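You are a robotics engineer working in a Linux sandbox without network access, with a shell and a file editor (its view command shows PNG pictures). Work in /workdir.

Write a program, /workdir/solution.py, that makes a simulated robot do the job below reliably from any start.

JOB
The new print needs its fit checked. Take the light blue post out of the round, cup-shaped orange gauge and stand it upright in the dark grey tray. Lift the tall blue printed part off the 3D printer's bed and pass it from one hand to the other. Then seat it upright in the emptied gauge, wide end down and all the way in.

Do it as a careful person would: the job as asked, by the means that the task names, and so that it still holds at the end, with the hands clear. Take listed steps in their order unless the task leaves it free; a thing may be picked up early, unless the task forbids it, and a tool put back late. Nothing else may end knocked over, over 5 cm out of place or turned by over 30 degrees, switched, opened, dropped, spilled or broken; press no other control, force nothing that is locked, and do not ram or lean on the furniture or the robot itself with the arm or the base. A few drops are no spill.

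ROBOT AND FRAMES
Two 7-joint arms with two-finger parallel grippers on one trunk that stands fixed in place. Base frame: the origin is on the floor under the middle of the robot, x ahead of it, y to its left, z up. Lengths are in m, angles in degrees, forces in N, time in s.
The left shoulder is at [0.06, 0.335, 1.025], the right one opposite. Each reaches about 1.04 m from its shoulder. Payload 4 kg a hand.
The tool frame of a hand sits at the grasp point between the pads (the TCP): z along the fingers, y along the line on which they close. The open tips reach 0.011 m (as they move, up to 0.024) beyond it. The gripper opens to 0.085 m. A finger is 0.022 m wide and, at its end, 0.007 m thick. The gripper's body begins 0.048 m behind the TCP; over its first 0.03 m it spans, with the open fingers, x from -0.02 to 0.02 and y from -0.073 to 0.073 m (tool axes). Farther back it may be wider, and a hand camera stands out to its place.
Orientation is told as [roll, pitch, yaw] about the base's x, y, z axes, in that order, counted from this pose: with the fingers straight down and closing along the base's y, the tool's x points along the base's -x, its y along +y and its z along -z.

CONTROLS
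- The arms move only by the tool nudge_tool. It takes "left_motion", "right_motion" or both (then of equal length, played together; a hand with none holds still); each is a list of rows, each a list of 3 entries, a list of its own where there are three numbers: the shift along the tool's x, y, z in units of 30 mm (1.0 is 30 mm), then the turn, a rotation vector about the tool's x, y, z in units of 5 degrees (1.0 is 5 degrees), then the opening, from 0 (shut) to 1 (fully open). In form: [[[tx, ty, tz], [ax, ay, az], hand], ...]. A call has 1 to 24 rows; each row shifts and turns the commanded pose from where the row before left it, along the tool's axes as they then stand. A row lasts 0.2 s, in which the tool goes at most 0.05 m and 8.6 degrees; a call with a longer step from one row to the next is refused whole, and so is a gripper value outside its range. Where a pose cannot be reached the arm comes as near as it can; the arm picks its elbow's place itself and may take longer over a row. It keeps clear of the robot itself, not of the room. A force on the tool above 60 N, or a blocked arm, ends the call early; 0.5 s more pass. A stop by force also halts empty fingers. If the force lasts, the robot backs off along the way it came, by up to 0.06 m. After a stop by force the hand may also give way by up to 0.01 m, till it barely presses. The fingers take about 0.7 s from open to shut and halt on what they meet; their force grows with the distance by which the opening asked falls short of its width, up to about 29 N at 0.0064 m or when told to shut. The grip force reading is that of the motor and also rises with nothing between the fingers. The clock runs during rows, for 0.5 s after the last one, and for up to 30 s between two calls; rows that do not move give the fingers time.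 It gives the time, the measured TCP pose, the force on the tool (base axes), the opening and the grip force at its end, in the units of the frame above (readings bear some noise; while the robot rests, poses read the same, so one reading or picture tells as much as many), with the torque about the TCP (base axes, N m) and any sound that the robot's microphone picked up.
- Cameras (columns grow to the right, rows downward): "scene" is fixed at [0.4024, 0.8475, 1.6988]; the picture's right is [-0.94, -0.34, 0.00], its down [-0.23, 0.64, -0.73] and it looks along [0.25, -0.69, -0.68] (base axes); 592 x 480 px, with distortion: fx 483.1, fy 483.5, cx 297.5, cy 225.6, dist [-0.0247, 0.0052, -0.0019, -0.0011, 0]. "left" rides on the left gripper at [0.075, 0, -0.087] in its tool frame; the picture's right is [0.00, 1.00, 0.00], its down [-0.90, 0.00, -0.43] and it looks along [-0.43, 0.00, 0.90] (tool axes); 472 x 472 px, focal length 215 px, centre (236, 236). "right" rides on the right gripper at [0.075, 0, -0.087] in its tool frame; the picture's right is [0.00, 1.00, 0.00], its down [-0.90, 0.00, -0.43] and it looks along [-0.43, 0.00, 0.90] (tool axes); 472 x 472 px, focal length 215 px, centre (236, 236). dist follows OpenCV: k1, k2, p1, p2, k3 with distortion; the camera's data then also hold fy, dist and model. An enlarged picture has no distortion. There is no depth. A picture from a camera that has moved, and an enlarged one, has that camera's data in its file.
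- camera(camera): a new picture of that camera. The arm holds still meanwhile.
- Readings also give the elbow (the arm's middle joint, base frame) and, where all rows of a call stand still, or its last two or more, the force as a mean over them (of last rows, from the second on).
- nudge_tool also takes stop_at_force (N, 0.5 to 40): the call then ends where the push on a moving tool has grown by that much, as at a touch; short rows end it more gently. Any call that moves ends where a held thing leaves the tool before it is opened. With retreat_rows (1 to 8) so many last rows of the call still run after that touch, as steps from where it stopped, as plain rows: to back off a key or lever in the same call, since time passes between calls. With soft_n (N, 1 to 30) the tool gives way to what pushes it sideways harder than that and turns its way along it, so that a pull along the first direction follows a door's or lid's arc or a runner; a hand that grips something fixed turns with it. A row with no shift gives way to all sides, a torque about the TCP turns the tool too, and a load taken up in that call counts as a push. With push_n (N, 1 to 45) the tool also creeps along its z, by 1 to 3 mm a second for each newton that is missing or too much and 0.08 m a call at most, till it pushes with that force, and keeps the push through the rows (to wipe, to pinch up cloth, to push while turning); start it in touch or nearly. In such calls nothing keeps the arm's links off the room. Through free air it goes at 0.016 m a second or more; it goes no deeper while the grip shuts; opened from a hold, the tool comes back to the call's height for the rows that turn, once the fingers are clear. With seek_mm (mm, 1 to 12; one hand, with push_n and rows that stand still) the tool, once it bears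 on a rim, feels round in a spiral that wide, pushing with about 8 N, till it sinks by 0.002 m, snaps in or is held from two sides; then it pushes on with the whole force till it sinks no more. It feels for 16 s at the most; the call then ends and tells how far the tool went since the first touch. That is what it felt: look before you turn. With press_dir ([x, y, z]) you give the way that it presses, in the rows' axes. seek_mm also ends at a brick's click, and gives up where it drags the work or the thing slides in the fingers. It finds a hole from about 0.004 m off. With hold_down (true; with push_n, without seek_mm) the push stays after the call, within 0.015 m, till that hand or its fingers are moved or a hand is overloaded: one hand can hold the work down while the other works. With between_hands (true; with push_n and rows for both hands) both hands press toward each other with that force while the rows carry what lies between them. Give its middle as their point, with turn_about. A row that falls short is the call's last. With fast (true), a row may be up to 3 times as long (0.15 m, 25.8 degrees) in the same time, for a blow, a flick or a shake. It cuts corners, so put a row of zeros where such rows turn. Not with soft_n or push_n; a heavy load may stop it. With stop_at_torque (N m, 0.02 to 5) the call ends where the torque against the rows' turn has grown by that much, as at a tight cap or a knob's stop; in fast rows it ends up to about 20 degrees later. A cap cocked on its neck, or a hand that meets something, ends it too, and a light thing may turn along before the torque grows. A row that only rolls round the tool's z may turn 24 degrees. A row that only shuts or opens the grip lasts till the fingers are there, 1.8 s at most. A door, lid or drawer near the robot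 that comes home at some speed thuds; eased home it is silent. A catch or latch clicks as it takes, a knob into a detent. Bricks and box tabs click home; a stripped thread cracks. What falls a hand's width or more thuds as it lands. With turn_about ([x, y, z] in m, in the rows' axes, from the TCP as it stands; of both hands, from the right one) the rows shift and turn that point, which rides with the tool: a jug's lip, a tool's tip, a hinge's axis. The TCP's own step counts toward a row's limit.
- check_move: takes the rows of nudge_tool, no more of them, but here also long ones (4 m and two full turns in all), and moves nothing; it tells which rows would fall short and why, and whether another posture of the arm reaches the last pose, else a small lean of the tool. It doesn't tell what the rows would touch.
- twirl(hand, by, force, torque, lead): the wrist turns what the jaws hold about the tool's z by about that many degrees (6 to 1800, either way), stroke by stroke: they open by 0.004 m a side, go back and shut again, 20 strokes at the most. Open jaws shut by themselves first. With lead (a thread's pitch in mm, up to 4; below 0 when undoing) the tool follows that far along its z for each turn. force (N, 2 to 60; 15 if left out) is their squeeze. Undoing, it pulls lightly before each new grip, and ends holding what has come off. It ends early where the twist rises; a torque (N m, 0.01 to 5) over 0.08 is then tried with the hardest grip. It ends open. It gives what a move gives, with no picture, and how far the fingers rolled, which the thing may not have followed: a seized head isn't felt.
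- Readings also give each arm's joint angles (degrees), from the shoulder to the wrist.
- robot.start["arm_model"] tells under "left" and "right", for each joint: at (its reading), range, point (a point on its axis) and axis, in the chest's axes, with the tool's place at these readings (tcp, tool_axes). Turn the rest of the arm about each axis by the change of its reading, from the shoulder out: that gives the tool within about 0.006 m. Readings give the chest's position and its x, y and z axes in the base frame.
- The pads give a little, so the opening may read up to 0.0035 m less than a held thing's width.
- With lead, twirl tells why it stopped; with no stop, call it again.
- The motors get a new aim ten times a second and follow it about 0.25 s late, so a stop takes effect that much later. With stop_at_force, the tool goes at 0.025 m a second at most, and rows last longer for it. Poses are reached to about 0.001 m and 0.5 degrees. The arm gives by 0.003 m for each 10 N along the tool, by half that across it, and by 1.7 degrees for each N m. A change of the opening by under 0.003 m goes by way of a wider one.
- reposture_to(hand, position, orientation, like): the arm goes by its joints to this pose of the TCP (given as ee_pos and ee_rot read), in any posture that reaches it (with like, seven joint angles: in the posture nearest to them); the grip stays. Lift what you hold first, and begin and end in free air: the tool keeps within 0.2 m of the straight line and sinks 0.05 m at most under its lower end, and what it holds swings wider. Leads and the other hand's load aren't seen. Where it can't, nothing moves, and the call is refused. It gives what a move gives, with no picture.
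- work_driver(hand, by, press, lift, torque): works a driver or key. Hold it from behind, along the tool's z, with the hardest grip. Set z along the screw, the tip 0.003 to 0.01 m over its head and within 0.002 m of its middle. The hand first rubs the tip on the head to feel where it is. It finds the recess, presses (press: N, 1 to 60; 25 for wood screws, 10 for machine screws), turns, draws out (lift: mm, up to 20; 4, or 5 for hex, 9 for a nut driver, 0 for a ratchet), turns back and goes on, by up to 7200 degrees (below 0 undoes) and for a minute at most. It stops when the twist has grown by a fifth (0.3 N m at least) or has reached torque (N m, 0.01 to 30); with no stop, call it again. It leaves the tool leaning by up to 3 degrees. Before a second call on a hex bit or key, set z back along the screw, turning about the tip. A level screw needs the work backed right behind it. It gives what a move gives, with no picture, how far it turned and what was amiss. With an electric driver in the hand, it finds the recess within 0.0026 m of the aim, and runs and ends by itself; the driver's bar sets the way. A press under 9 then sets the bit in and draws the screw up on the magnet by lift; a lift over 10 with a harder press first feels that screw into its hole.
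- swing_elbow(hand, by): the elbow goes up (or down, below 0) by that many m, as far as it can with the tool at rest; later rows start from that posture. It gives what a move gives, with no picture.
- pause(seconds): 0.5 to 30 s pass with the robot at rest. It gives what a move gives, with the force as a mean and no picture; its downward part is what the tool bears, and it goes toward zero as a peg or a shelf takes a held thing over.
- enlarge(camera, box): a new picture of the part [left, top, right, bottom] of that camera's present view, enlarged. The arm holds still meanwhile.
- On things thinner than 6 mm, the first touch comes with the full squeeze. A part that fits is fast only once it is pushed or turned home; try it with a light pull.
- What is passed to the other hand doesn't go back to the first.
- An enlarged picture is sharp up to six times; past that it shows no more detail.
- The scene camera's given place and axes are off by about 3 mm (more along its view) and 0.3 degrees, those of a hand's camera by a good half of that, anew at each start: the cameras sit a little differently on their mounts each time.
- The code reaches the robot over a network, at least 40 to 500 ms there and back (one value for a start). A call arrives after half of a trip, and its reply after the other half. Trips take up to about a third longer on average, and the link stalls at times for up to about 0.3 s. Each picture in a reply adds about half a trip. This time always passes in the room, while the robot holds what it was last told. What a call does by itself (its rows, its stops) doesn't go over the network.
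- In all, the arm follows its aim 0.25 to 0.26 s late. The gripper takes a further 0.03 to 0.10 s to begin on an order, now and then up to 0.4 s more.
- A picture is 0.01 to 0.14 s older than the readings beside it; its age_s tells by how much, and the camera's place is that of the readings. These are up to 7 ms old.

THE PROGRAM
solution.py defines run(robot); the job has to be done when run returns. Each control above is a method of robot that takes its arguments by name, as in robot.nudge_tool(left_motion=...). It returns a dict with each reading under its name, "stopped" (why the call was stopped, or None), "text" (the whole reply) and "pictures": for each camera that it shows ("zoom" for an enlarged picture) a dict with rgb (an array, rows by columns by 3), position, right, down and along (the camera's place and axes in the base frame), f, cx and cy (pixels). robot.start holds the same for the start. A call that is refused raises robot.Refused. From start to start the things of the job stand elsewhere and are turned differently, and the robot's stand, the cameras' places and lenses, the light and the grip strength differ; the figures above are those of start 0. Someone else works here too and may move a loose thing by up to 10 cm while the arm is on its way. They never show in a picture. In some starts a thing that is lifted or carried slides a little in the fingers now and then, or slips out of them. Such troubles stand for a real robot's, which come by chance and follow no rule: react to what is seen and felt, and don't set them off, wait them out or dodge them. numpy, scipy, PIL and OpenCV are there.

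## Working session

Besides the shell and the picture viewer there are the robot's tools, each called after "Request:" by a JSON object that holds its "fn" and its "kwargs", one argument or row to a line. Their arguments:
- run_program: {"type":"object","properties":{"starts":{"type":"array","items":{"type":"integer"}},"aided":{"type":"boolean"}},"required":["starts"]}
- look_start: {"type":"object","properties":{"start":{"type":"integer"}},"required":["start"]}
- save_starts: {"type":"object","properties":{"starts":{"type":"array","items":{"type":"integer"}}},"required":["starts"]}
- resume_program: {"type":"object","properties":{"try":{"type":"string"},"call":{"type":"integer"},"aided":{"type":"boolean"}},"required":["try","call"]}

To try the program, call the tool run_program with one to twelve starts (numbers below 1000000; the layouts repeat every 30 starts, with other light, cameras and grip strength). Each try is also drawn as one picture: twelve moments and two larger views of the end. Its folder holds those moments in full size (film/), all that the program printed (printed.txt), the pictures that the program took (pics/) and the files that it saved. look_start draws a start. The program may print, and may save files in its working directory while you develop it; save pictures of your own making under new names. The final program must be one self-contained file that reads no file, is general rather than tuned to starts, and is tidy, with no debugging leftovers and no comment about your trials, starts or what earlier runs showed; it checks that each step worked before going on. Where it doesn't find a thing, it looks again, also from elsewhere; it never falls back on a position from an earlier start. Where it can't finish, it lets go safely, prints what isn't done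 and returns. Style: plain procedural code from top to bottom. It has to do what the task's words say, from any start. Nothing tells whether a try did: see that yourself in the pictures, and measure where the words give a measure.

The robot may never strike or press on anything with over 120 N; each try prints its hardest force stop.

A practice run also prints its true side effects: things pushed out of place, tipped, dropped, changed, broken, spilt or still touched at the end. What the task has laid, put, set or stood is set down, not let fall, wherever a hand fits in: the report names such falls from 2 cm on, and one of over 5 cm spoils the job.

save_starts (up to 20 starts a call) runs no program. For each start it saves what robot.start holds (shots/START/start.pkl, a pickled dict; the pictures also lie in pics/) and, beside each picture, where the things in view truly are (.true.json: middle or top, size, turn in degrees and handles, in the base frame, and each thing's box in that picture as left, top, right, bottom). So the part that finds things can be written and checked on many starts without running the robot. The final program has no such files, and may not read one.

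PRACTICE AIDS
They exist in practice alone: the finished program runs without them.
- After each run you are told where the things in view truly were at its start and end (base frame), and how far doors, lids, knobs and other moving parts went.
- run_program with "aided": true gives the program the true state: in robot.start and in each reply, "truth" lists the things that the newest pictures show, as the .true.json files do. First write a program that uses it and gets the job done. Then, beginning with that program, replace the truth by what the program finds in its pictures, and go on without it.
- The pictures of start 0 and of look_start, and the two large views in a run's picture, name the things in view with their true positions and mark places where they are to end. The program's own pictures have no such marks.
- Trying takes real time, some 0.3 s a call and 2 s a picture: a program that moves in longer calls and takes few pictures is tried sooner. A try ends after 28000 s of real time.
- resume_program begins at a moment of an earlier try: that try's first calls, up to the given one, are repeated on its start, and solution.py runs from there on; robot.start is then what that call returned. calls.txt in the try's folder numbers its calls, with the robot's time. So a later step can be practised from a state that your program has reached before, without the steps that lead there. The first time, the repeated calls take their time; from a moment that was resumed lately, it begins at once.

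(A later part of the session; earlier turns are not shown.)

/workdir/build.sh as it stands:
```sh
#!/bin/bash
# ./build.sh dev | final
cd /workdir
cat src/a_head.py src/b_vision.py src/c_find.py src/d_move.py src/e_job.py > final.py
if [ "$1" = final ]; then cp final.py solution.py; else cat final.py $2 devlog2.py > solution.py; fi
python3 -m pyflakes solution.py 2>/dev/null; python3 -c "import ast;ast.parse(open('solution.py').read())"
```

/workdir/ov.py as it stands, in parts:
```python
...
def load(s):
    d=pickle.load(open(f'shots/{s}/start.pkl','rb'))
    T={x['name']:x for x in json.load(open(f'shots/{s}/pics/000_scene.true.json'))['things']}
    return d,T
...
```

Request:
{"fn": "run_program", "kwargs": {
  "starts": [811,310,481,304],
  "aided": true
}}

```text
start 811: the program ran to its end; ended at 159 s after 167 calls; force stops 0; side effects: none; picture: runs/030_start811/film.png
truly, at the start (base frame, m): light blue printed post middle [0.638, 0.285, 0.975], turned 45.0 degrees; finished parts tray middle [0.565, 0.422, 0.914], turned 42.0 degrees; blue printed part middle [0.917, 0.021, 1.058], turned 45.0 degrees; orange flange gauge middle [0.639, 0.285, 0.915], turned 45.0 degrees; laptop middle [0.598, -0.26, 0.91], turned 45.0 degrees; rubber stamp middle [0.3, -0.378, 0.939], turned 45.0 degrees
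truly, at the end (base frame, m): light blue printed post middle [0.56, 0.418, 0.973], turned 69.0 degrees; finished parts tray middle [0.565, 0.422, 0.914], turned 42.0 degrees; blue printed part middle [0.633, 0.29, 0.975], turned 18.0 degrees; orange flange gauge middle [0.633, 0.29, 0.915], turned 45.0 degrees; laptop middle [0.598, -0.26, 0.91], turned 45.0 degrees; rubber stamp middle [0.3, -0.378, 0.939], turned 45.0 degrees; near touch panel middle [0.294, 0.579, 0.919], turned 49.0 degrees
truly, parts that move: print bed slides from 0 (shut) to 170 (open) mm: 0 at the start, 0 to 0 on the way, 0 at the end; gantry cable chain slides from 0 (shut) to 85 (open) mm: 0 at the start, 0 to 0 on the way, 0 at the end; bed cable chain slides from 0 (shut) to 85 (open) mm: 0 at the start, 0 to 0 on the way, 0 at the end; left airtight box clip turns from 0 (shut) to 95 (open) degrees: 0 at the start, 0 to 0 on the way, 0 at the end; print head slides from 0 (shut) to 110 (open) mm: 0 at the start, 0 to 0 on the way, 0 at the end; printer gantry slides from 0 (shut) to 168 (open) mm: 0 at the start, 0 to 0.1 on the way, 0.1 at the end; head cable chain slides from 0 (shut) to 55 (open) mm: 0 at the start, 0 to 0 on the way, 0 at the end
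[167] The post stands in the tray and the part is seated in the gauge.

start 310: the program ran to its end; ended at 188 s after 167 calls; force stops 0; side effects: none; picture: runs/030_start310/film.png
truly, at the start (base frame, m): light blue printed post middle [0.64, 0.286, 0.975], turned 45.0 degrees; finished parts tray middle [0.738, 0.45, 0.914], turned 54.0 degrees; blue printed part middle [0.917, 0.021, 1.058], turned 45.0 degrees; orange flange gauge middle [0.64, 0.286, 0.915], turned 45.0 degrees; near touch panel middle [0.294, 0.579, 0.919], turned 49.0 degrees; laptop middle [0.598, -0.26, 0.91], turned 45.0 degrees
truly, at the end (base frame, m): light blue printed post middle [0.733, 0.447, 0.973], turned 70.0 degrees; finished parts tray middle [0.738, 0.45, 0.914], turned 54.0 degrees; blue printed part middle [0.636, 0.291, 0.975], turned 18.0 degrees; orange flange gauge middle [0.636, 0.291, 0.915], turned 45.0 degrees; laptop middle [0.598, -0.26, 0.91], turned 45.0 degrees; rubber stamp middle [0.3, -0.378, 0.939], turned 45.0 degrees; near touch panel middle [0.294, 0.579, 0.919], turned 49.0 degrees
truly, parts that move: print bed slides from 0 (shut) to 170 (open) mm: 0 at the start, 0 to 0 on the way, 0 at the end; gantry cable chain slides from 0 (shut) to 85 (open) mm: 0 at the start, 0 to 0.1 on the way, 0.1 at the end; bed cable chain slides from 0 (shut) to 85 (open) mm: 0 at the start, 0 to 0 on the way, 0 at the end; left airtight box clip turns from 0 (shut) to 95 (open) degrees: 0 at the start, 0 to 0 on the way, 0 at the end; print head slides from 0 (shut) to 110 (open) mm: 0 at the start, 0 to 0 on the way, 0 at the end; printer gantry slides from 0 (shut) to 168 (open) mm: 0 at the start, 0 to 0.1 on the way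, 0.1 at the end; head cable chain slides from 0 (shut) to 55 (open) mm: 0 at the start, 0 to 0 on the way, 0 at the end
[167] The post stands in the tray and the part is seated in the gauge.

start 481: the program ran to its end; ended at 165 s after 199 calls; force stops 0; side effects: none; picture: runs/030_start481/film.png
truly, at the start (base frame, m): light blue printed post middle [0.638, 0.285, 0.975], turned 45.0 degrees; finished parts tray middle [0.565, 0.422, 0.914], turned 42.0 degrees; blue printed part middle [0.917, 0.021, 1.058], turned 45.0 degrees; orange flange gauge middle [0.639, 0.285, 0.915], turned 45.0 degrees; laptop middle [0.598, -0.26, 0.91], turned 45.0 degrees
truly, at the end (base frame, m): light blue printed post middle [0.56, 0.422, 0.973], turned 70.0 degrees; finished parts tray middle [0.565, 0.422, 0.914], turned 42.0 degrees; blue printed part middle [0.635, 0.292, 0.975], turned -16.0 degrees; orange flange gauge middle [0.635, 0.292, 0.915], turned 45.0 degrees; laptop middle [0.598, -0.26, 0.91], turned 45.0 degrees; rubber stamp middle [0.3, -0.378, 0.939], turned 45.0 degrees; near touch panel middle [0.294, 0.579, 0.919], turned 49.0 degrees
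truly, parts that move: print bed slides from 0 (shut) to 170 (open) mm: 0 at the start, 0 to 0 on the way, 0 at the end; gantry cable chain slides from 0 (shut) to 85 (open) mm: 0 at the start, 0 to 0 on the way, 0 at the end; bed cable chain slides from 0 (shut) to 85 (open) mm: 0 at the start, 0 to 0 on the way, 0 at the end; left airtight box clip turns from 0 (shut) to 95 (open) degrees: 0 at the start, 0 to 0 on the way, 0 at the end; print head slides from 0 (shut) to 110 (open) mm: 0 at the start, 0 to 0 on the way, 0 at the end; printer gantry slides from 0 (shut) to 168 (open) mm: 0 at the start, 0 to 0.1 on the way, 0.1 at the end; head cable chain slides from 0 (shut) to 55 (open) mm: 0 at the start, 0 to 0 on the way, 0 at the end
[97] Trying to pass the part from hand to hand: the part has slid to the tips of the left fingers
[199] The post stands in the tray and the part is seated in the gauge.

start 304: the program ran to its end; ended at 200 s after 163 calls; force stops 0; side effects: none; picture: runs/030_start304/film.png
truly, at the start (base frame, m): light blue printed post middle [0.666, 0.242, 0.975], turned 45.0 degrees; finished parts tray middle [0.831, 0.359, 0.914], turned -115.0 degrees; blue printed part middle [0.988, 0.021, 1.058], turned 45.0 degrees; orange flange gauge middle [0.666, 0.242, 0.915], turned 45.0 degrees; rubber stamp middle [0.371, -0.378, 0.939], turned 45.0 degrees; near touch panel middle [0.365, 0.579, 0.919], turned 49.0 degrees
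truly, at the end (base frame, m): light blue printed post middle [0.829, 0.371, 0.973], turned 66.0 degrees; finished parts tray middle [0.831, 0.358, 0.914], turned -116.0 degrees; blue printed part middle [0.663, 0.247, 0.975], turned 9.0 degrees; orange flange gauge middle [0.663, 0.246, 0.915], turned 44.0 degrees; laptop middle [0.668, -0.26, 0.91], turned 45.0 degrees; rubber stamp middle [0.371, -0.378, 0.939], turned 45.0 degrees; near touch panel middle [0.365, 0.579, 0.919], turned 49.0 degrees
truly, parts that move: print bed slides from 0 (shut) to 170 (open) mm: 0 at the start, 0 to 0 on the way, 0 at the end; gantry cable chain slides from 0 (shut) to 85 (open) mm: 0 at the start, 0 to 0.1 on the way, 0.1 at the end; left airtight box clip turns from 0 (shut) to 95 (open) degrees: 0 at the start, 0 to 0 on the way, 0 at the end; bed cable chain slides from 0 (shut) to 85 (open) mm: 0 at the start, 0 to 0 on the way, 0 at the end; print head slides from 0 (shut) to 110 (open) mm: 0 at the start, 0 to 0 on the way, 0 at the end; printer gantry slides from 0 (shut) to 168 (open) mm: 0 at the start, 0 to 0.1 on the way, 0.1 at the end; head cable chain slides from 0 (shut) to 55 (open) mm: 0 at the start, 0 to 0 on the way, 0 at the end
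[163] The post stands in the tray and the part is seated in the gauge.
```

```bash
cd /workdir; cat /tmp/replay.txt | cut -c1-260; python3 summ.py runs/030_* | cut -c1-140; python3 trace.py runs/030_start481 96 135 | cut -c1-130 | grep -v "^       "; python3 - <<'EOF'
import pickle,numpy as np
log=pickle.load(open('/workdir/runs/030_start304/spy.pkl','rb'));last=None;lt=None
for i,(n,k,r,st,state) in enumerate(log):
    for t in r.get('truth',[]):
        if 'tray' in t['name'] and (t['centre'],t['yaw'])!=last: last=(t['centre'],t['yaw']);print(i,st[:3],last)
    t=state.get('places',{}).get('tray')
    if t is not None and (t[0].round(3).tolist(),t[1])!=lt: lt=(t[0].round(3).tolist(),t[1]);print(i,'believed',lt)
EOF
```

```text
close 32 none 0 err50/90/99/max [3.3 4.5 6.  6.3] tilt 1.5 worst [(('029_start310', 355), 'post'), (('029_start310', 25), 'post')] none: []
gauge 171 none 1 err50/90/99/max [ 1.5  5.3 14.2 14.4] tilt 0 worst [(('029_start309', 77), 'gauge'), (('029_start309', 49), 'gauge')] none: [(('029_start310', 365), 'gauge')]
gauge@seat 23 none 3 err50/90/99/max [1.8 4.7 4.8 4.8] tilt 0 worst [(('016_start50', 149), 'gauge'), (('016_start50', 139), 'gauge')] none: [(('016_start33', 116), 'gauge'), (('016_start46', 148), 'gauge'), (('016_start50', 134), 'gauge')]
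hold1 204 none 0 err50/90/99/max [ 2.2  6.3 10.2 10.7] tilt 4.7 worst [(('029_start310', 34), 'post'), (('029_start310', 49), 'post')] none: []
hold2 24 none 0 err50/90/99/max [2.2 4.1 5.6 5.9] tilt 1.5 worst [(('016_start50', 198), 'part'), (('016_start50', 127), 'part')] none: []
pick 64 none 0 err50/90/99/max [2.1 4.5 6.  7.1] tilt 0.0 worst [(('016_start50', 173), 'part'), (('029_start310', 23), 'post')] none: []
piece 183 none 1 err50/90/99/max [ 2.2  4.7 15.4 15.7] tilt 2.1 worst [(('029_start310', 288), 'post'), (('029_start310', 168), 'post')] none: [(('029_start309', 172), 'post')]
030_start304 t=189 pics=95 F=4 qmargin=17 ins=1 post[-11  -7] gauge moved 5 OK
030_start310 t=178 pics=97 F=2 qmargin=17 ins=1 post[-5  2] gauge moved 6 OK
      37 post slid 5 l tilt0
030_start481 t=161 pics=114 F=2 qmargin=9 ins=1 post[-4  3] gauge moved 8 OK
      96 part slid 45 l tilt8
      97 "Trying to pass the part from hand to hand: the part has slid to the tips of the left fingers"
      122 part slid 24 l tilt0
030_start811 t=153 pics=98 F=5 qmargin=8 ins=1 post[-6  0] gauge moved 8 OK
96 pass_part>shift l [713,219,1047] o 31 F [1,0,0] q    
   SAID Trying to pass the part from hand to hand: the part has slid to the tips of the left fingers
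98 clear_hands>set_down>touch_down l [713,219,1044] o 31 F [0,0,0] q  stopped in row 3 (left hand): the force on the tool changed 
99 clear_hands>let_go>set_fingers l [713,219,1044] o 85 F [0,0,0] q    
100 clear_hands>let_go l [672,307,1062] o 85 F [0,0,0] q    
102 clear_hands>go_to_rest l [469,269,1168] o 85 F [2,0,0] q [-28,-17,-7,126,111,-44,-92]   
109 take>pick_up>set_fingers l [470,269,1168] o 85 F [-1,0,0] q    
111 take>pick_up>go_to_best l [618,282,1025] o 85 F [0,0,-1] q [-21,32,-2,132,52,-69,-12]   
113 pass_part>take>pick_up l [669,252,1014] o 85 F [1,1,1] q    
115 take>pick_up>close_on l [718,222,1005] o 85 F [0,-1,0] q    
117 pick_up>close_on>set_fingers l [719,222,1006] o 31 F [0,0,-1] q    
122 pass_part>carry>shift l [718,223,1051] o 31 F [-1,1,-1] q    
124 pass_part>carry>shift l [718,222,1075] o 31 F [0,-1,-1] q    
126 pass_part>carry>shift l [713,222,1074] o 31 F [0,0,-1] q    
128 pass_part>shift l [713,223,1073] o 31 F [0,0,0] q    
131 pass_part>go_to_best r [636,145,1038] o 85 F [0,1,0] q [37,38,2,105,16,-43,-11]   
134 pass_part r [674,183,1026] o 85 F [0,0,0] q    
end t 160.9 {'post': ([0.56, 0.422, 0.973], 0), 'tray': ([0.565, 0.422, 0.914], 0), 'part': ([0.635, 0.292, 0.975], 0), 'gauge': (
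0 [] ([0.831, 0.359, 0.914], -115.0)
12 believed ([0.828, 0.371, 0.9], 65)
48 ['post_into_tray', 'let_go', 'set_fingers'] ([0.831, 0.358, 0.914], -116.0)
```

```bash
cd /workdir && ./build.sh final && wc -l solution.py && python3 -c "import ast;ast.parse(open('solution.py').read())" && sed -n 1,330p solution.py
```

```text
1127 solution.py
"""Fit check of a new print.

The left hand stands the post in the tray, lifts the part off the printer's bed and passes it to the right hand,
which seats it in the gauge. Things are found by fitting their outlines to the pictures. A step that does not
work ends with the hands cleared, and is tried again from a fresh look.
"""
from itertools import product

import cv2
import numpy as np
from scipy.optimize import least_squares
from scipy.spatial import cKDTree
from scipy.spatial.distance import cdist
from scipy.spatial.transform import Rotation

UP = np.array([0.0, 0.0, 1.0])

# The round things are given as convex sections of (radius, height) rings.
# The post and the printed part have the same shape; either is called a piece.
FOOT_RADIUS, SHAFT_RADIUS, PIECE_HEIGHT = 0.0315, 0.016, 0.138
PIECE = [[(FOOT_RADIUS, 0.0), (FOOT_RADIUS, 0.010), (SHAFT_RADIUS, 0.052)],
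         [(SHAFT_RADIUS, 0.052), (SHAFT_RADIUS, 0.134), (0.012, PIECE_HEIGHT)]]
SUNK_PIECE = [[(0.0285, 0.022), (SHAFT_RADIUS, 0.052)], PIECE[1]]   # what shows of a piece that sits in the gauge
LYING_SLOPE, PROPPED_SLOPE = -0.125, 0.6
GAUGE_RADIUS, GAUGE_HEIGHT, GAUGE_FLOOR = 0.042, 0.030, 0.006
GAUGE = [[(GAUGE_RADIUS, 0.0), (GAUGE_RADIUS, 0.027), (0.037, GAUGE_HEIGHT)]]
TRAY_HALF, TRAY_HEIGHT, TRAY_FLOOR = np.array([0.100, 0.065]), 0.028, 0.004

# Heights of the bench top and the printer's bed, and the highest that a grasp point may go under the print head.
BENCH, BED, UNDER_PRINT_HEAD = 0.900, 0.989, 1.147
BED_HALF = 0.089
# Heights at which a held foot and an empty hand travel.
CARRY_HEIGHTS, TRAVEL_HEIGHT = (BENCH + 0.048, BED + 0.030, BENCH + 0.170), BENCH + 0.190

SHOULDER = {"left": np.array([0.06, 0.335, 1.025]), "right": np.array([0.06, -0.335, 1.025])}
WRIST_BEHIND_TOOL, WRIST_REACH = 0.31, (0.26, 0.728)
# Where a hand waits (position, heading, dip), and a posture there that is far from the joints' ends.
REST = {"left": ([0.47, 0.27, 1.17], -25, 30), "right": ([0.45, -0.10, 1.17], 45, 25)}
REST_POSTURE = [0, -15, 0, 125, 105, -35, -90]
# A hand as spheres (x, y, z, radius) in the tool frame: its fingers, and its body with the wrist and the camera.
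FINGERS_OPEN = np.array([[0, side * y, z, radius] for side in (-1, 1)
                         for y, z, radius in ((0.046, 0.0, 0.013), (0.050, -0.028, 0.017), (0.051, -0.060, 0.022))])
FINGERS_SHUT = np.array([[0, side * y, z, radius] for side in (-1, 1)
                         for y, z, radius in ((0.004, 0.015, 0.013), (0.018, -0.020, 0.017), (0.040, -0.060, 0.022))])
HAND_BODY = np.array([[0, 0, -z, 0.043 + 0.03 * z] for z in (0.10, 0.14, 0.18, 0.22, 0.26, 0.30, 0.34)]
                     + [[0.075, 0, -0.105, 0.032], [0.05, 0, -0.16, 0.035]])
OTHER = {"left": "right", "right": "left", "post": "part", "part": "post"}

readings = {}   # the robot's newest readings
aimed = {}      # hand: its commanded position and axes
grip = {}       # hand: its commanded opening
held = {}       # hand: name, foot and axis of its piece, in the tool frame
places = {}     # post, part: foot and axis; gauge: middle of its base; tray, bed: middle and heading


class Trouble(Exception):
    """A step did not work, and things have to be looked at afresh."""


def unit(vector):
    return vector / np.linalg.norm(vector)


def level(vector):
    return np.array([vector[0], vector[1], 0.0])


def at_height(point, height):
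    return level(point) + height * UP


def apart(one, another):
    return np.linalg.norm(level(one - another))


def bearing(vector):
    return np.degrees(np.arctan2(vector[1], vector[0]))


def wrapped(degrees):
    return (degrees + 180) % 360 - 180


def toward(heading):
    return np.array([np.cos(np.radians(heading)), np.sin(np.radians(heading)), 0.0])


def turn(axis, degrees):
    return Rotation.from_rotvec(np.radians(degrees) * np.asarray(axis)).as_matrix()


def lean(axis):
    return np.degrees(np.arccos(np.clip(axis[2], -1, 1)))


def tipping(axis):
    """The shortest turn that takes the vertical to this axis."""
    return turn(toward(bearing(axis) + 90), lean(axis))


def aim(heading, dip):
    """Tool axes with the fingers pointing along a heading, dipped below the level, the camera on top."""
    return turn(UP, heading) @ turn([0, 1, 0], dip) @ np.array([[0, 0, 1], [0, -1, 0], [1, 0, 0]])

# ---------------------------------------------------------------- seeing

def view_of(picture):
    """A picture without distortion, with its camera, its colour masks and their edge pixels."""
    rgb, f, cx, cy = picture["rgb"], picture["f"], picture["cx"], picture["cy"]
    if "dist" in picture:
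        lens = np.array([[f, 0, cx], [0, picture["fy"], cy], [0, 0, 1.0]])
        plain = np.array([[f, 0, cx], [0, f, cy], [0, 0, 1.0]])
        rgb = cv2.undistort(rgb, lens, np.array(picture["dist"], float), None, plain)
    rgb = cv2.GaussianBlur(rgb, (0, 0), 0.6)
    hue, saturation, value = np.moveaxis(cv2.cvtColor(rgb, cv2.COLOR_RGB2HSV).astype(int), 2, 0)
    blueness = rgb[..., 2].astype(int) - rgb[..., 0]
    core = (hue >= 86) & (hue <= 106) & (saturation > 100) & (blueness > 14)
    fringe = cv2.dilate(core.astype(np.uint8), np.ones((3, 3), np.uint8)) > 0
    view = {"position": np.array(picture["position"], float), "f": f, "centre": np.array([cx, cy]) - 0.5,
            "axes": np.array([picture["right"], picture["down"], picture["along"]], float),
            "saturation": saturation, "value": value,
            "blue": fringe & (blueness > 10),
            "orange": (hue >= 5) & (hue <= 17) & (saturation > 125) & (value > 35)}
    for colour in ("blue", "orange"):
        mask = cv2.morphologyEx(view[colour].astype(np.uint8), cv2.MORPH_CLOSE, np.ones((3, 3), np.uint8))
        blobs = cv2.findContours(mask, cv2.RETR_EXTERNAL, cv2.CHAIN_APPROX_NONE)[0]
        blobs = [blob for blob in blobs if cv2.contourArea(blob) > 40]
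        view[colour] = cv2.drawContours(np.zeros_like(mask), blobs, -1, 1, cv2.FILLED)
        view[colour + " blobs"] = [blob[:, 0].astype(float) for blob in blobs]
    return view


def project(view, points):
    local = (np.asarray(points) - view["position"]) @ view["axes"].T
    return view["centre"] + view["f"] * local[..., :2] / np.maximum(local[..., 2:], 0.01)


def on_plane(view, pixels, height):
    """Where the rays of these pixels meet a level plane."""
    slopes = (np.asarray(pixels, float) - view["centre"]) / view["f"]
    rays = np.concatenate([slopes, np.ones_like(slopes[..., :1])], -1) @ view["axes"]
    return view["position"] + rays * (height - view["position"][2]) / np.minimum(rays[..., 2:], -0.02)


def pixels_per_metre(view, point):
    return view["f"] / max((point - view["position"]) @ view["axes"][2], 0.03)


def silhouette(view, shape, foot, axis):
    """The convex polygons that a solid covers in a view."""
    across = unit(np.cross(axis, [0.6, 0.8, 0.0] if abs(axis[2]) > 0.7 else UP))
    angles = np.linspace(0, 2 * np.pi, 32, endpoint=False)[:, None]
    ring = np.cos(angles) * across + np.sin(angles) * np.cross(axis, across)
    polygons = []
    for section in shape:
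        pixels = project(view, np.vstack([foot + height * axis + radius * ring for radius, height in section]))
        polygons.append(pixels[cv2.convexHull(pixels.astype(np.float32), returnPoints=False)[:, 0]])
    return polygons


def outside_by(polygons, pixels):
    """Signed distance of pixels from the union of convex polygons."""
    distances = []
    for corners in polygons:
        sides = np.roll(corners, -1, 0) - corners
        normals = np.c_[sides[:, 1], -sides[:, 0]] / np.maximum(np.hypot(*sides.T), 1e-9)[:, None]
        distances.append((pixels @ normals.T - (corners * normals).sum(1)).max(1))
    return np.min(distances, 0)


def edges_near(view, colour, polygons, margin):
    """Edge pixels of that colour close to a silhouette, leaving out the picture's border."""
    edges = np.vstack(view[colour + " blobs"] + [np.zeros((0, 2))])
    edges = edges[(edges > 1).all(1) & (edges < np.array(view[colour].shape[::-1]) - 2).all(1)]
    return edges[outside_by(polygons, edges) < margin]


def fit(views, shape, colour, place, guess, spread):
    """Fit a solid's outline to the colour's edges. place(numbers) gives its foot and axis;
    spread tells how far each number is expected to be from its guess."""
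    guess, spread = np.array(guess, float), np.array(spread, float)
    numbers = guess
    for margin, softness in ((0.030, 0.005), (0.008, 0.001)):
        foot, axis = place(numbers)
        evidence = []
        for view in views:
            scale = pixels_per_metre(view, foot + shape[-1][-1][1] / 2 * axis)
            edges = edges_near(view, colour, silhouette(view, shape, foot, axis), margin * scale)
            if len(edges) > 15:
                evidence.append((view, edges[::1 + len(edges) // 250], max(softness * scale, 0.8), min(1, scale / 900)))

        def misfit(steps):
            errors = [steps]
            for view, edges, soft, weight in evidence:
                off = (outside_by(silhouette(view, shape, *place(guess + steps * spread)), edges) + 0.5) / soft
                # An edge inside the outline may be that of something in front, so it counts for less.
                errors.append(weight * np.where(off > 0, 1.0, -0.7) * np.sqrt(np.log1p(off ** 2)))
            return np.concatenate(errors)

        steps = least_squares(misfit, (numbers - guess) / spread, method="lm", max_nfev=120, xtol=1e-3, ftol=1e-4).x
        numbers = guess + steps * spread
    return place(numbers)


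def agreement(view, shape, colour, foot, axis):
    """From 0 to 1: how much of a solid's outline the view shows as an edge of its colour."""
    polygons = silhouette(view, shape, foot, axis)
    outline = np.vstack([np.linspace(a, b, int(np.clip(np.hypot(*(b - a)), 1, 500)), endpoint=False)
                         for corners in polygons for a, b in zip(corners, np.roll(corners, -1, 0))])
    outline = outline[outside_by(polygons, outline) > -0.3]
    tolerance = max(1.8, 0.0018 * pixels_per_metre(view, foot + shape[-1][-1][1] / 2 * axis))
    edges = edges_near(view, colour, polygons, tolerance)
    if len(edges) < 25:
        return 0.0
    return float(np.mean(cKDTree(edges).query(outline)[0] < tolerance))



def agreements(views, shape, colour, foot, axis):
    return np.array([agreement(view, shape, colour, foot, axis) for view in views])


def blobs_near(views, colour, height, near, within):
    """The outlines of that colour, of about a piece's size, as points on a level plane."""
    for view in views:
        for blob in view[colour + " blobs"]:
            middle = on_plane(view, blob.mean(0), height)
            size = np.hypot(*np.ptp(blob, axis=0)) / pixels_per_metre(view, middle)
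            if 0.04 < size < 0.25 and apart(middle, near) < within:
                yield middle, on_plane(view, blob, height)


def upright_fits(views, shape, colour, floor, near, within):
    """Possible places (foot, axis) of a thing that stands on a floor."""
    seeds = [near]
    for middle, _ in blobs_near(views, colour, floor + 0.45 * shape[-1][-1][1], near, within):
        if all(apart(middle, seed) > 0.012 for seed in seeds):
            seeds.append(middle)
    fits = [fit(views, shape, colour, lambda numbers: (numbers, UP), at_height(seed, floor), [0.02, 0.02, 0.0005])
            for seed in seeds]
    return [(foot, axis) for foot, axis in fits if abs(foot[2] - floor) < 0.008 and apart(foot, near) < within]


def lying_fits(views, floor, slope, near, within):
    """Possible places (foot, axis) of a piece whose foot lies on a floor and whose shaft rises at this slope."""
    height = floor + (FOOT_RADIUS + 0.06 * slope) / np.hypot(1, slope)

    def place(numbers):
        axis = unit(toward(numbers[2]) + slope * UP)
        return at_height(numbers, height) - 0.06 * axis, axis

    fits = []
    for middle, outline in blobs_near(views, "blue", height, near, within):
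        heading = bearing(np.linalg.eigh(np.cov(outline.T))[1][:, -1])
        fits += [fit(views, PIECE, "blue", place, [*middle[:2], heading + flip], [0.02, 0.02, 20]) for flip in (0, 180)]
    return fits


def free_fit(views, foot, axis):
    """The place of a piece that may lean any way, from a first guess."""
    def place(numbers):
        leaning = tipping(axis) @ unit(np.array([numbers[3], numbers[4], 1.0]))
        return numbers[:3] - 0.06 * leaning, leaning

    return fit(views, PIECE, "blue", place, [*(foot + 0.06 * axis), 0, 0], [0.01, 0.01, 0.01, 0.2, 0.2])


def without(view, name):
    """The view without the blue edges of a piece whose place is known."""
    if name not in places:
        return view
    foot, axis = places[name]
    polygons, margin = silhouette(view, PIECE, foot, axis), 0.010 * pixels_per_metre(view, foot)
    blobs = [blob[outside_by(polygons, blob) > margin] for blob in view["blue blobs"]]
    return {**view, "blue blobs": [blob for blob in blobs if len(blob) > 25]}


def over_bed(point):
    middle, front = places["bed"]
    return max(abs((point - middle) @ toward(front + side)) for side in (0, 90)) < BED_HALF + 0.015


def find_piece(views, name, near, within):
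    """Foot and axis of the post or the part, be it standing, leaning or lying; None if it is not seen."""
    views = [without(view, OTHER[name]) for view in views]

    def shown(place):
        sunk = apart(place[0], places["gauge"]) < 0.025 and place[0][2] < BENCH + 0.012
        return agreements(views, SUNK_PIECE if sunk else PIECE, "blue", *place)

    def merit(place):
        return np.sum(shown(place) ** 2)

    def supported(place):
        lowest = min(place[0][2] - FOOT_RADIUS * np.hypot(*place[1][:2]), place[0][2] + PIECE_HEIGHT * place[1][2])
        on_bench = -0.012 < lowest - BENCH < 0.04 and (lean(place[1]) > 45 or not over_bed(place[0]))
        return on_bench or (abs(lowest - BED) < 0.012 and over_bed(place[0] + 0.05 * place[1]))

    def convincing(place):
        close = np.array([pixels_per_metre(view, place[0] + 0.07 * place[1]) > 750 for view in views])
        return (shown(place) > 0.3) @ (1 + close) >= 2

    fits = []
    if apart(places["gauge"], near) < within:
        fits += upright_fits(views, SUNK_PIECE, "blue", BENCH + GAUGE_FLOOR, places["gauge"], 0.025)
    for floor in (BENCH + TRAY_FLOOR, BED):
        fits += filter(supported, upright_fits(views, PIECE, "blue", floor, near, within))
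    standing = max(fits, key=merit, default=None)
    unmoved = max((place for place in fits if apart(place[0], near) < 0.03), key=merit, default=None)
    for floor, slope in ((BENCH, LYING_SLOPE), (BENCH, PROPPED_SLOPE), (BED, LYING_SLOPE)):
        fits += filter(supported, lying_fits(views, floor, slope, near, within))
    fits = [free_fit(views, *place) for place in sorted(fits, key=merit)[-4:]]
    best = max(filter(supported, fits), key=merit, default=standing)
    if standing is not None and (merit(standing) > 0.8 * merit(best)
                                 or (lean(best[1]) < 8 and abs(best[0][2] - standing[0][2]) < 0.010)):
        best = standing
    if best is None or not convincing(best):
        # One distant view cannot tell a standing piece from one that lies farther off; it only confirms a place.
        best = unmoved
    return best if best is not None and shown(best).max() > 0.5 else None


def find_gauge(views, near, within):
    """The middle of the gauge's base; None if it is not seen."""
    feet = [foot for foot, _ in upright_fits(views, GAUGE, "orange", BENCH, near, within)]
    best = max(feet, key=lambda foot: np.sum(agreements(views, GAUGE, "orange", foot, UP) ** 2), default=None)
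    seen = best is not None and agreements(views, GAUGE, "orange", best, UP).max() > 0.55
    return at_height(best, BENCH) if seen else None
```

```bash
cd /workdir && sed -n 330,720p solution.py
```

```text
def level_grid(half_size, cell):
    steps = np.arange(-round(half_size / cell), round(half_size / cell) + 1) * cell
    return np.stack(np.meshgrid(steps, steps, [0.0], indexing="ij"), -1)[:, :, 0]


def pixels_of(view, points):
    """Row and column of each point in the view, and whether it lies in the picture, clear of the robot."""
    pixels = np.rint(project(view, points)).astype(int)
    rows, columns = view["value"].shape
    seen = ((pixels >= 0) & (pixels < [columns, rows])).all(-1) & ((points - view["position"]) @ view["axes"][2] > 0.02)
    pixels = np.clip(pixels[..., 1], 0, rows - 1), np.clip(pixels[..., 0], 0, columns - 1)
    return pixels, seen & (view["robot"][pixels] == 0)


def beyond_tray(offsets, heading):
    """How far points lie outside the tray's rim, given their offsets from its middle."""
    return (np.abs(np.stack([offsets @ toward(heading), offsets @ toward(heading + 90)], -1)) - TRAY_HALF).max(-1)


def grey_and_pale(views, points):
    """Which of these points some view shows as smooth dark grey, and which as bare bench, which overrules that."""
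    grey, pale = np.zeros((2, *points.shape[:2]), bool)
    for view in views:
        pixels, seen = pixels_of(view, points)
        if seen.sum() > 1500:
            bench = max(np.percentile(view["value"][pixels][seen], 80), 1)
            brightness = view["value"][pixels] / bench
            roughness = np.abs(view["value"] - cv2.blur(view["value"].astype(np.float32), (5, 5)))[pixels] / bench
            plain = seen & (view["saturation"][pixels] < 95)
            grey |= plain & (brightness > 0.2) & (brightness < 0.68) & (roughness < 0.06)
            pale |= plain & (brightness > 0.72)
    return grey & ~pale, pale


def find_tray(views, near, within):
    """The middle and heading of a dark grey rectangle with bare bench on all its sides; None if it is not seen."""
    points = at_height(near, BENCH + TRAY_HEIGHT / 2) + level_grid(within + 0.16, 0.005)
    offsets = level_grid(0.16, 0.005)
    grey, pale = grey_and_pale(views, points)

    def mean(image, where):
        kernel = where / np.float32(where.sum())
        return np.maximum(cv2.filter2D(image.astype(np.float32), -1, kernel, borderType=cv2.BORDER_CONSTANT), 0)

    def scores(heading):
        beyond = beyond_tray(offsets, heading)
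        sides = [(beyond > 0.005) & (beyond < 0.03) & (offsets @ toward(heading + 90 * side) > TRAY_HALF[side % 2])
                 for side in range(4)]
        around = np.prod([mean(pale - 0.6 * grey, side) for side in sides], 0) ** 0.25
        return mean(grey - 2.0 * pale, beyond < 0) * around

    by_heading = {heading: scores(heading) for heading in range(0, 180, 5)}
    heading = max(by_heading, key=lambda heading: by_heading[heading].max())
    best = by_heading[heading]
    if "tray" in places:
        # An arm may hide much of the tray, so it counts as unmoved until bare bench shows where it was last seen.
        bare = pale[beyond_tray(points - places["tray"][0], places["tray"][1]) < 0].mean()
        if bare < (0.08 if best.max() > 0.6 else 0.2):
            return places["tray"]
    middle = points[np.unravel_index(best.argmax(), best.shape)]
    return (at_height(middle, BENCH), heading) if best.max() > 0.35 else None


def find_bed(views):
    """The middle of the printer's orange bed and the heading of its open side; None if it is not seen."""
    squares = []
    for view in views:
        for blob in view["orange blobs"]:
            outline = on_plane(view, blob, BED)[:, :2].astype(np.float32)
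            middle, sides, heading = cv2.minAreaRect(outline)
            filled = cv2.contourArea(cv2.convexHull(outline)) / max(sides[0] * sides[1], 1e-6)
            misfit = np.abs(np.array(sides) / (2 * BED_HALF) - 1).max() + max(0.0, 0.9 - filled)
            squares.append((misfit, np.array([*middle, BED]), heading))
    misfit, middle, heading = min(squares, key=lambda square: square[0], default=(1, None, None))
    if misfit > 0.2:
        return None
    front = bearing(places["gauge"] - middle)
    return middle, front + (heading - front + 45) % 90 - 45


# ---------------------------------------------------------------- keeping clear

def ring_of_spheres(middle, tilt, radius, size):
    return [[*(middle + radius * tilt @ toward(heading)), size] for heading in range(0, 360, 40)]


def piece_spheres(foot, axis):
    rim = ring_of_spheres(foot + 0.008 * axis, tipping(axis), FOOT_RADIUS - 0.008, 0.008)
    shaft = [[*(foot + height * axis), 0.018] for height in (0.05, 0.075, 0.1, 0.122)]
    return np.array(rim + [[*(foot + 0.026 * axis), 0.026]] + shaft)


def hand_spheres(hand, position, axes, with_load=True):
    """Spheres that cover a hand at this pose, with what it holds."""
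    opening = 0.38 if hand in held else grip[hand]
    spheres = [opening * FINGERS_OPEN + (1 - opening) * FINGERS_SHUT, HAND_BODY]
    if with_load and hand in held:
        spheres.append(piece_spheres(*held[hand][1:]))
    spheres = np.vstack(spheres)
    return np.c_[position + spheres[:, :3] @ axes.T, spheres[:, 3]]


def arm_spheres(hand):
    """Spheres that cover an arm and its hand as they stand."""
    elbow, wrist = np.array(readings[hand + "_elbow"]), SHOULDER[hand] + wrist_offset(hand, aimed[hand])
    links = np.vstack([np.linspace(SHOULDER[hand], elbow, 11), np.linspace(elbow, wrist, 9)])
    return np.vstack([np.c_[links, np.full(len(links), 0.055)], hand_spheres(hand, *aimed[hand])])


def obstacles(*leave_out):
    """Spheres that cover the arms and the things whose places are known, but for those named."""
    leave_out += tuple(name for name, _, _ in held.values())
    spheres = [[0.0, 0.0, 0.0, 0.0]]
    for hand in SHOULDER:
        if hand not in leave_out:
            spheres += list(arm_spheres(hand))
    for name, place in places.items():
        if name in leave_out:
            continue
        if name == "gauge":
            spheres += ring_of_spheres(place + (GAUGE_HEIGHT - 0.012) * UP, np.eye(3), GAUGE_RADIUS - 0.010, 0.012)
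        elif name == "tray":
            offsets = level_grid(0.13, 0.013).reshape(-1, 3)
            rim = offsets[np.abs(beyond_tray(offsets, place[1]) + 0.005) < 0.007]
            spheres += [[*(place[0] + offset + (TRAY_HEIGHT - 0.010) * UP), 0.010] for offset in rim]
        elif name == "bed":
            middle, out, across = place[0], toward(place[1]), toward(place[1] + 90)
            spheres += [[*(middle + a * out + b * across - 0.018 * UP), 0.018]
                        for a in np.linspace(-0.07, 0.09, 7) for b in np.linspace(-0.095, 0.095, 8)]
            spheres += [[*(middle - 0.02 * out + b * across + z * UP), 0.03]
                        for b in np.linspace(-0.4, 0.4, 21) for z in np.linspace(-0.07, 0.3, 10)
                        if abs(b) > 0.15 or not -0.06 < z < 0.29]
        else:
            spheres += list(piece_spheres(*place))
    return np.array(spheres)


def turn_between(start, goal):
    return np.degrees(Rotation.from_matrix(goal[1] @ start[1].T).magnitude())


def between(start, goal, share):
    twist = np.degrees(Rotation.from_matrix(goal[1] @ start[1].T).as_rotvec())
    return start[0] + share * (goal[0] - start[0]), turn(twist, share) @ start[1]


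def poses_along(way):
    poses = list(way)
    for start, goal in zip(way, way[1:]):
        count = int(np.linalg.norm(goal[0] - start[0]) / 0.025 + turn_between(start, goal) / 8) + 1
        poses += [between(start, goal, i / count) for i in range(1, count)]
    return poses


def keeps_clear(hand, way, spheres, margin, with_load=True):
    """Whether a hand that goes through these poses stays off the spheres, and its body off the bench."""
    for position, axes in poses_along(way):
        if (position[2] + HAND_BODY[:, :3] @ axes[2] - HAND_BODY[:, 3]).min() < BENCH + 0.008:
            return False
        own = hand_spheres(hand, position, axes, with_load)
        if (cdist(own[:, :3], spheres[:, :3]) - own[:, 3:] - spheres[:, 3]).min() < margin:
            return False
    return True


def wrist_offset(hand, pose):
    return pose[0] - WRIST_BEHIND_TOOL * pose[1][:, 2] - SHOULDER[hand]


def in_reach(hand, way):
    wrists = np.array([wrist_offset(hand, pose) for pose in poses_along(way)])
    distances = np.linalg.norm(wrists, axis=1)
    return WRIST_REACH[0] < distances.min() and distances.max() < WRIST_REACH[1] and wrists[:, 0].min() > 0.03


# ---------------------------------------------------------------- moving

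def measured(hand):
    turned = Rotation.from_euler("xyz", readings[hand + "_ee_rot"], degrees=True).as_matrix()
    return np.array(readings[hand + "_ee_pos"]), turned @ np.diag([-1.0, 1.0, -1.0])


def rows_along(hand, way, step, degrees):
    """Rows that take a hand through these poses, in steps no longer than these."""
    position, axes = aimed[hand]
    rows = []
    for goal, goal_axes in way:
        twist = np.degrees(Rotation.from_matrix(axes.T @ goal_axes).as_rotvec())
        count = int(max(np.linalg.norm(goal - position) / step, np.linalg.norm(twist) / degrees)) + 1
        for _ in range(count):
            stride = axes.T @ (goal - position) / count
            rows.append([(stride / 0.03).tolist(), (twist / count / 5).tolist(), grip[hand]])
            axes = axes @ turn(twist, 1 / count)
        position = goal
    return rows


def can_follow(robot, hand, way):
    reply = robot.check_move(**{hand + "_motion": rows_along(hand, way, 1.0, 90)})
    return hand + " hand would fall short" not in reply


def holds(hand):
    return 0.02 < readings[hand + "_opening"] < 0.07


def move(robot, hand, way, speed=0.18, **limit):
    """Go through these poses. Returns whether a touch ended it, where a limit asks for that."""
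    rows = rows_along(hand, way, 0.2 * speed, 4 if hand in held else 8)
    for first in range(0, len(rows), 24):
        readings.update(robot.nudge_tool(**{hand + "_motion": rows[first:first + 24]}, **limit))
        stopped, short = readings["stopped"], "out of reach" in readings["text"]
        aimed[hand] = measured(hand) if stopped or short else way[-1]
        if hand in held and not holds(hand):
            name, foot, axis = held.pop(hand)
            places[name] = at_height(aimed[hand][0] + aimed[hand][1] @ foot, BENCH), UP
            raise Trouble(f"the {name} slipped out of the {hand} hand")
        if stopped and limit:
            return True
        if stopped or short:
            raise Trouble(f"the {hand} arm did not get through: {stopped or 'out of reach'}")
    return False


def set_fingers(robot, hand, opening):
    grip[hand] = opening
    readings.update(robot.nudge_tool(**{hand + "_motion": [[[0, 0, 0], [0, 0, 0], opening]] * 2}))
    if readings["stopped"]:
        aimed[hand] = measured(hand)


def drawn_back(pose, distance):
    return pose[0] - distance * pose[1][:, 2], pose[1]


def raised(pose, height):
    return at_height(pose[0], max(pose[0][2], height)), pose[1]


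def route(hand, goal):
    """A clear way for an empty hand to a pose, straight or over the things; None if there is none."""
    start, spheres = aimed[hand], obstacles(hand)
    if keeps_clear(hand, [start, goal], spheres, 0.02 if apart(start[0], goal[0]) > 0.04 else 0.004):
        return [goal]
    for height in (TRAVEL_HEIGHT, TRAVEL_HEIGHT + 0.08):
        over = [raised(start, height), raised(goal, height)]
        if keeps_clear(hand, over, spheres, 0.015) and keeps_clear(hand, [over[1], goal], spheres, 0.004):
            return over + [goal]
    return None


def go_to_best(robot, hand, options, leave_out=(), margin=0.008):
    """Of options (cost, way, ...), take the cheapest that is clear and that the arm can follow,
    and go to the first pose of its way."""
    aimed[hand] = measured(hand)
    spheres, refusals = obstacles(hand, *leave_out), 0
    for option in sorted(options, key=lambda option: option[0]):
        way = option[1]
        if refusals < 30 and in_reach(hand, way) and keeps_clear(hand, way, spheres, margin):
            lead = route(hand, way[0])
            if lead and can_follow(robot, hand, lead + way[1:]):
                move(robot, hand, lead)
                return option
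            refusals += 1
    return None


def go_to_rest(robot, hand):
    """Up, and back to where the hand waits, by the joints if the posture is an awkward one."""
    position, heading, dip = REST[hand]
    rest = np.array(position), aim(heading, dip)
    aimed[hand] = measured(hand)
    if aimed[hand][0][2] < TRAVEL_HEIGHT or aimed[hand][0][0] > rest[0][0] + 0.03:
        start = raised(aimed[hand], TRAVEL_HEIGHT + 0.03)
        for way in ([start, rest], [start, (rest[0], start[1])], [start]):
            if can_follow(robot, hand, way):
                move(robot, hand, way)
                break
    awkward = np.abs(np.subtract(readings[hand + "_joint angles"], REST_POSTURE)).max() > 45
    if awkward or apart(aimed[hand][0], rest[0]) > 0.05:
        orientation = Rotation.from_matrix(rest[1] @ np.diag([-1.0, 1.0, -1.0])).as_euler("xyz", degrees=True)
        try:
            readings.update(robot.reposture_to(hand=hand, position=position, orientation=orientation.tolist(),
                                               like=REST_POSTURE))
        except robot.Refused as refusal:
            print(f"The {hand} arm keeps its posture: {refusal}")
        aimed[hand] = measured(hand)


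# ---------------------------------------------------------------- looking

def clear_of_fingers(view, hand, pixels):
    """Those pixels of a hand's own picture that its palm and the links of its fingers do not cover."""
    across, down = ((pixels - view["centre"]) / view["f"]).T
    return pixels[(down < 0.33) | ((down < 0.66) & (np.abs(across) < 0.35 * grip[hand]))]


def look(robot, *cameras):
    """New views, each with a mask of where the robot is in it."""
    views = [view_of(robot.camera(camera=camera)["pictures"][camera]) for camera in cameras]
    for camera, view in zip(cameras, views):
        view["robot"] = np.zeros(view["value"].shape, np.uint8)
        for hand in SHOULDER:
            if hand == camera:
                view["robot"][int(view["centre"][1] + 0.27 * view["f"]):] = 1
                for edges in ("blue blobs", "orange blobs"):
                    blobs = [clear_of_fingers(view, hand, blob) for blob in view[edges]]
                    view[edges] = [blob for blob in blobs if len(blob) > 15]
                continue
            for *middle, radius in arm_spheres(hand):
                if (middle - view["position"]) @ view["axes"][2] > 0.1:
                    column, row = project(view, middle).astype(int).tolist()
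                    size = int(1.15 * radius * pixels_per_metre(view, middle))
                    cv2.circle(view["robot"], (column, row), size, 1, cv2.FILLED)
    return views


def watch(robot, hand, target, heading, distance):
    """Bring an empty hand to where its camera sees the target, along about this heading."""
    options = []
    for aside, dip, extra in product(range(-45, 46, 15), (25, 35, 45, 55), (0, 0.06, 0.12, 0.24)):
        pose = drawn_back((target, aim(heading + aside, dip)), distance + extra)
        options.append((abs(aside) + abs(dip - 35) + 400 * extra, [pose]))
    go_to_best(robot, hand, options, margin=0.04)


def locate(robot, name, finder, near, within):
    """Find a thing with all cameras, moving an empty hand to other viewpoints while it is not seen."""
    hand, earlier = "right" if "left" in held else "left", []
    for aside in (None, -20, 20, -45, 0):
        if aside is not None:
            watch(robot, hand, at_height(near, BENCH + 0.05), bearing(near - SHOULDER[hand]) + aside, 0.3)
            within = min(within + 0.1, 0.5)
        views = look(robot, "scene", OTHER[hand], hand)
        place = finder(views + earlier, near, within)
        if place is not None:
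            places[name] = place
            if earlier and hand == "right":
                go_to_rest(robot, hand)
            return place
        earlier = views[-1:]
    raise Trouble(f"the {name} is nowhere to be seen")


def locate_piece(robot, name, within):
    return locate(robot, name, lambda views, *where: find_piece(views, name, *where), places[name][0], within)


def locate_gauge(robot):
    return locate(robot, "gauge", find_gauge, places["gauge"], 0.15)


def locate_tray(robot):
    return locate(robot, "tray", find_tray, places["tray"][0], 0.15)


def glance(robot):
    """Note where the gauge and the post are now, as far as the arms leave them in view."""
    views = look(robot, "scene", "left", "right")
    for name, place in (("gauge", find_gauge(views, places["gauge"], 0.15)),
                        ("post", find_piece(views, "post", places["post"][0], 0.15))):
        if place is not None:
            places[name] = place


def survey(robot):
    """Find the gauge, the printer's bed and the tray, and so where to look for the post and the part."""
    ahead = SHOULDER["left"] + 0.65 * toward(-10)
    gauge = locate(robot, "gauge", find_gauge, ahead, 0.5)
    bed, _ = locate(robot, "bed", lambda views, *where: find_bed(views), ahead, 0.5)
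    locate(robot, "tray", find_tray, gauge, 0.5)
    places["post"], places["part"] = (gauge + GAUGE_FLOOR * UP, UP), (bed, UP)


# ---------------------------------------------------------------- handling a piece

def held_place(hand, pose=None):
    position, axes = pose or measured(hand)
    return position + axes @ held[hand][1], axes @ held[hand][2]


def firmly_held(hand):
    return -held[hand][1] @ held[hand][2] < PIECE_HEIGHT - 0.008


def pose_for(hand, foot, heading):
    """The hand's pose that has its piece upright on this spot, with the fingers along a heading."""
    axes = aimed[hand][1]
    axes = tipping(axes @ held[hand][2]).T @ axes
    axes = turn(UP, heading - bearing(axes[:, 2])) @ axes
```

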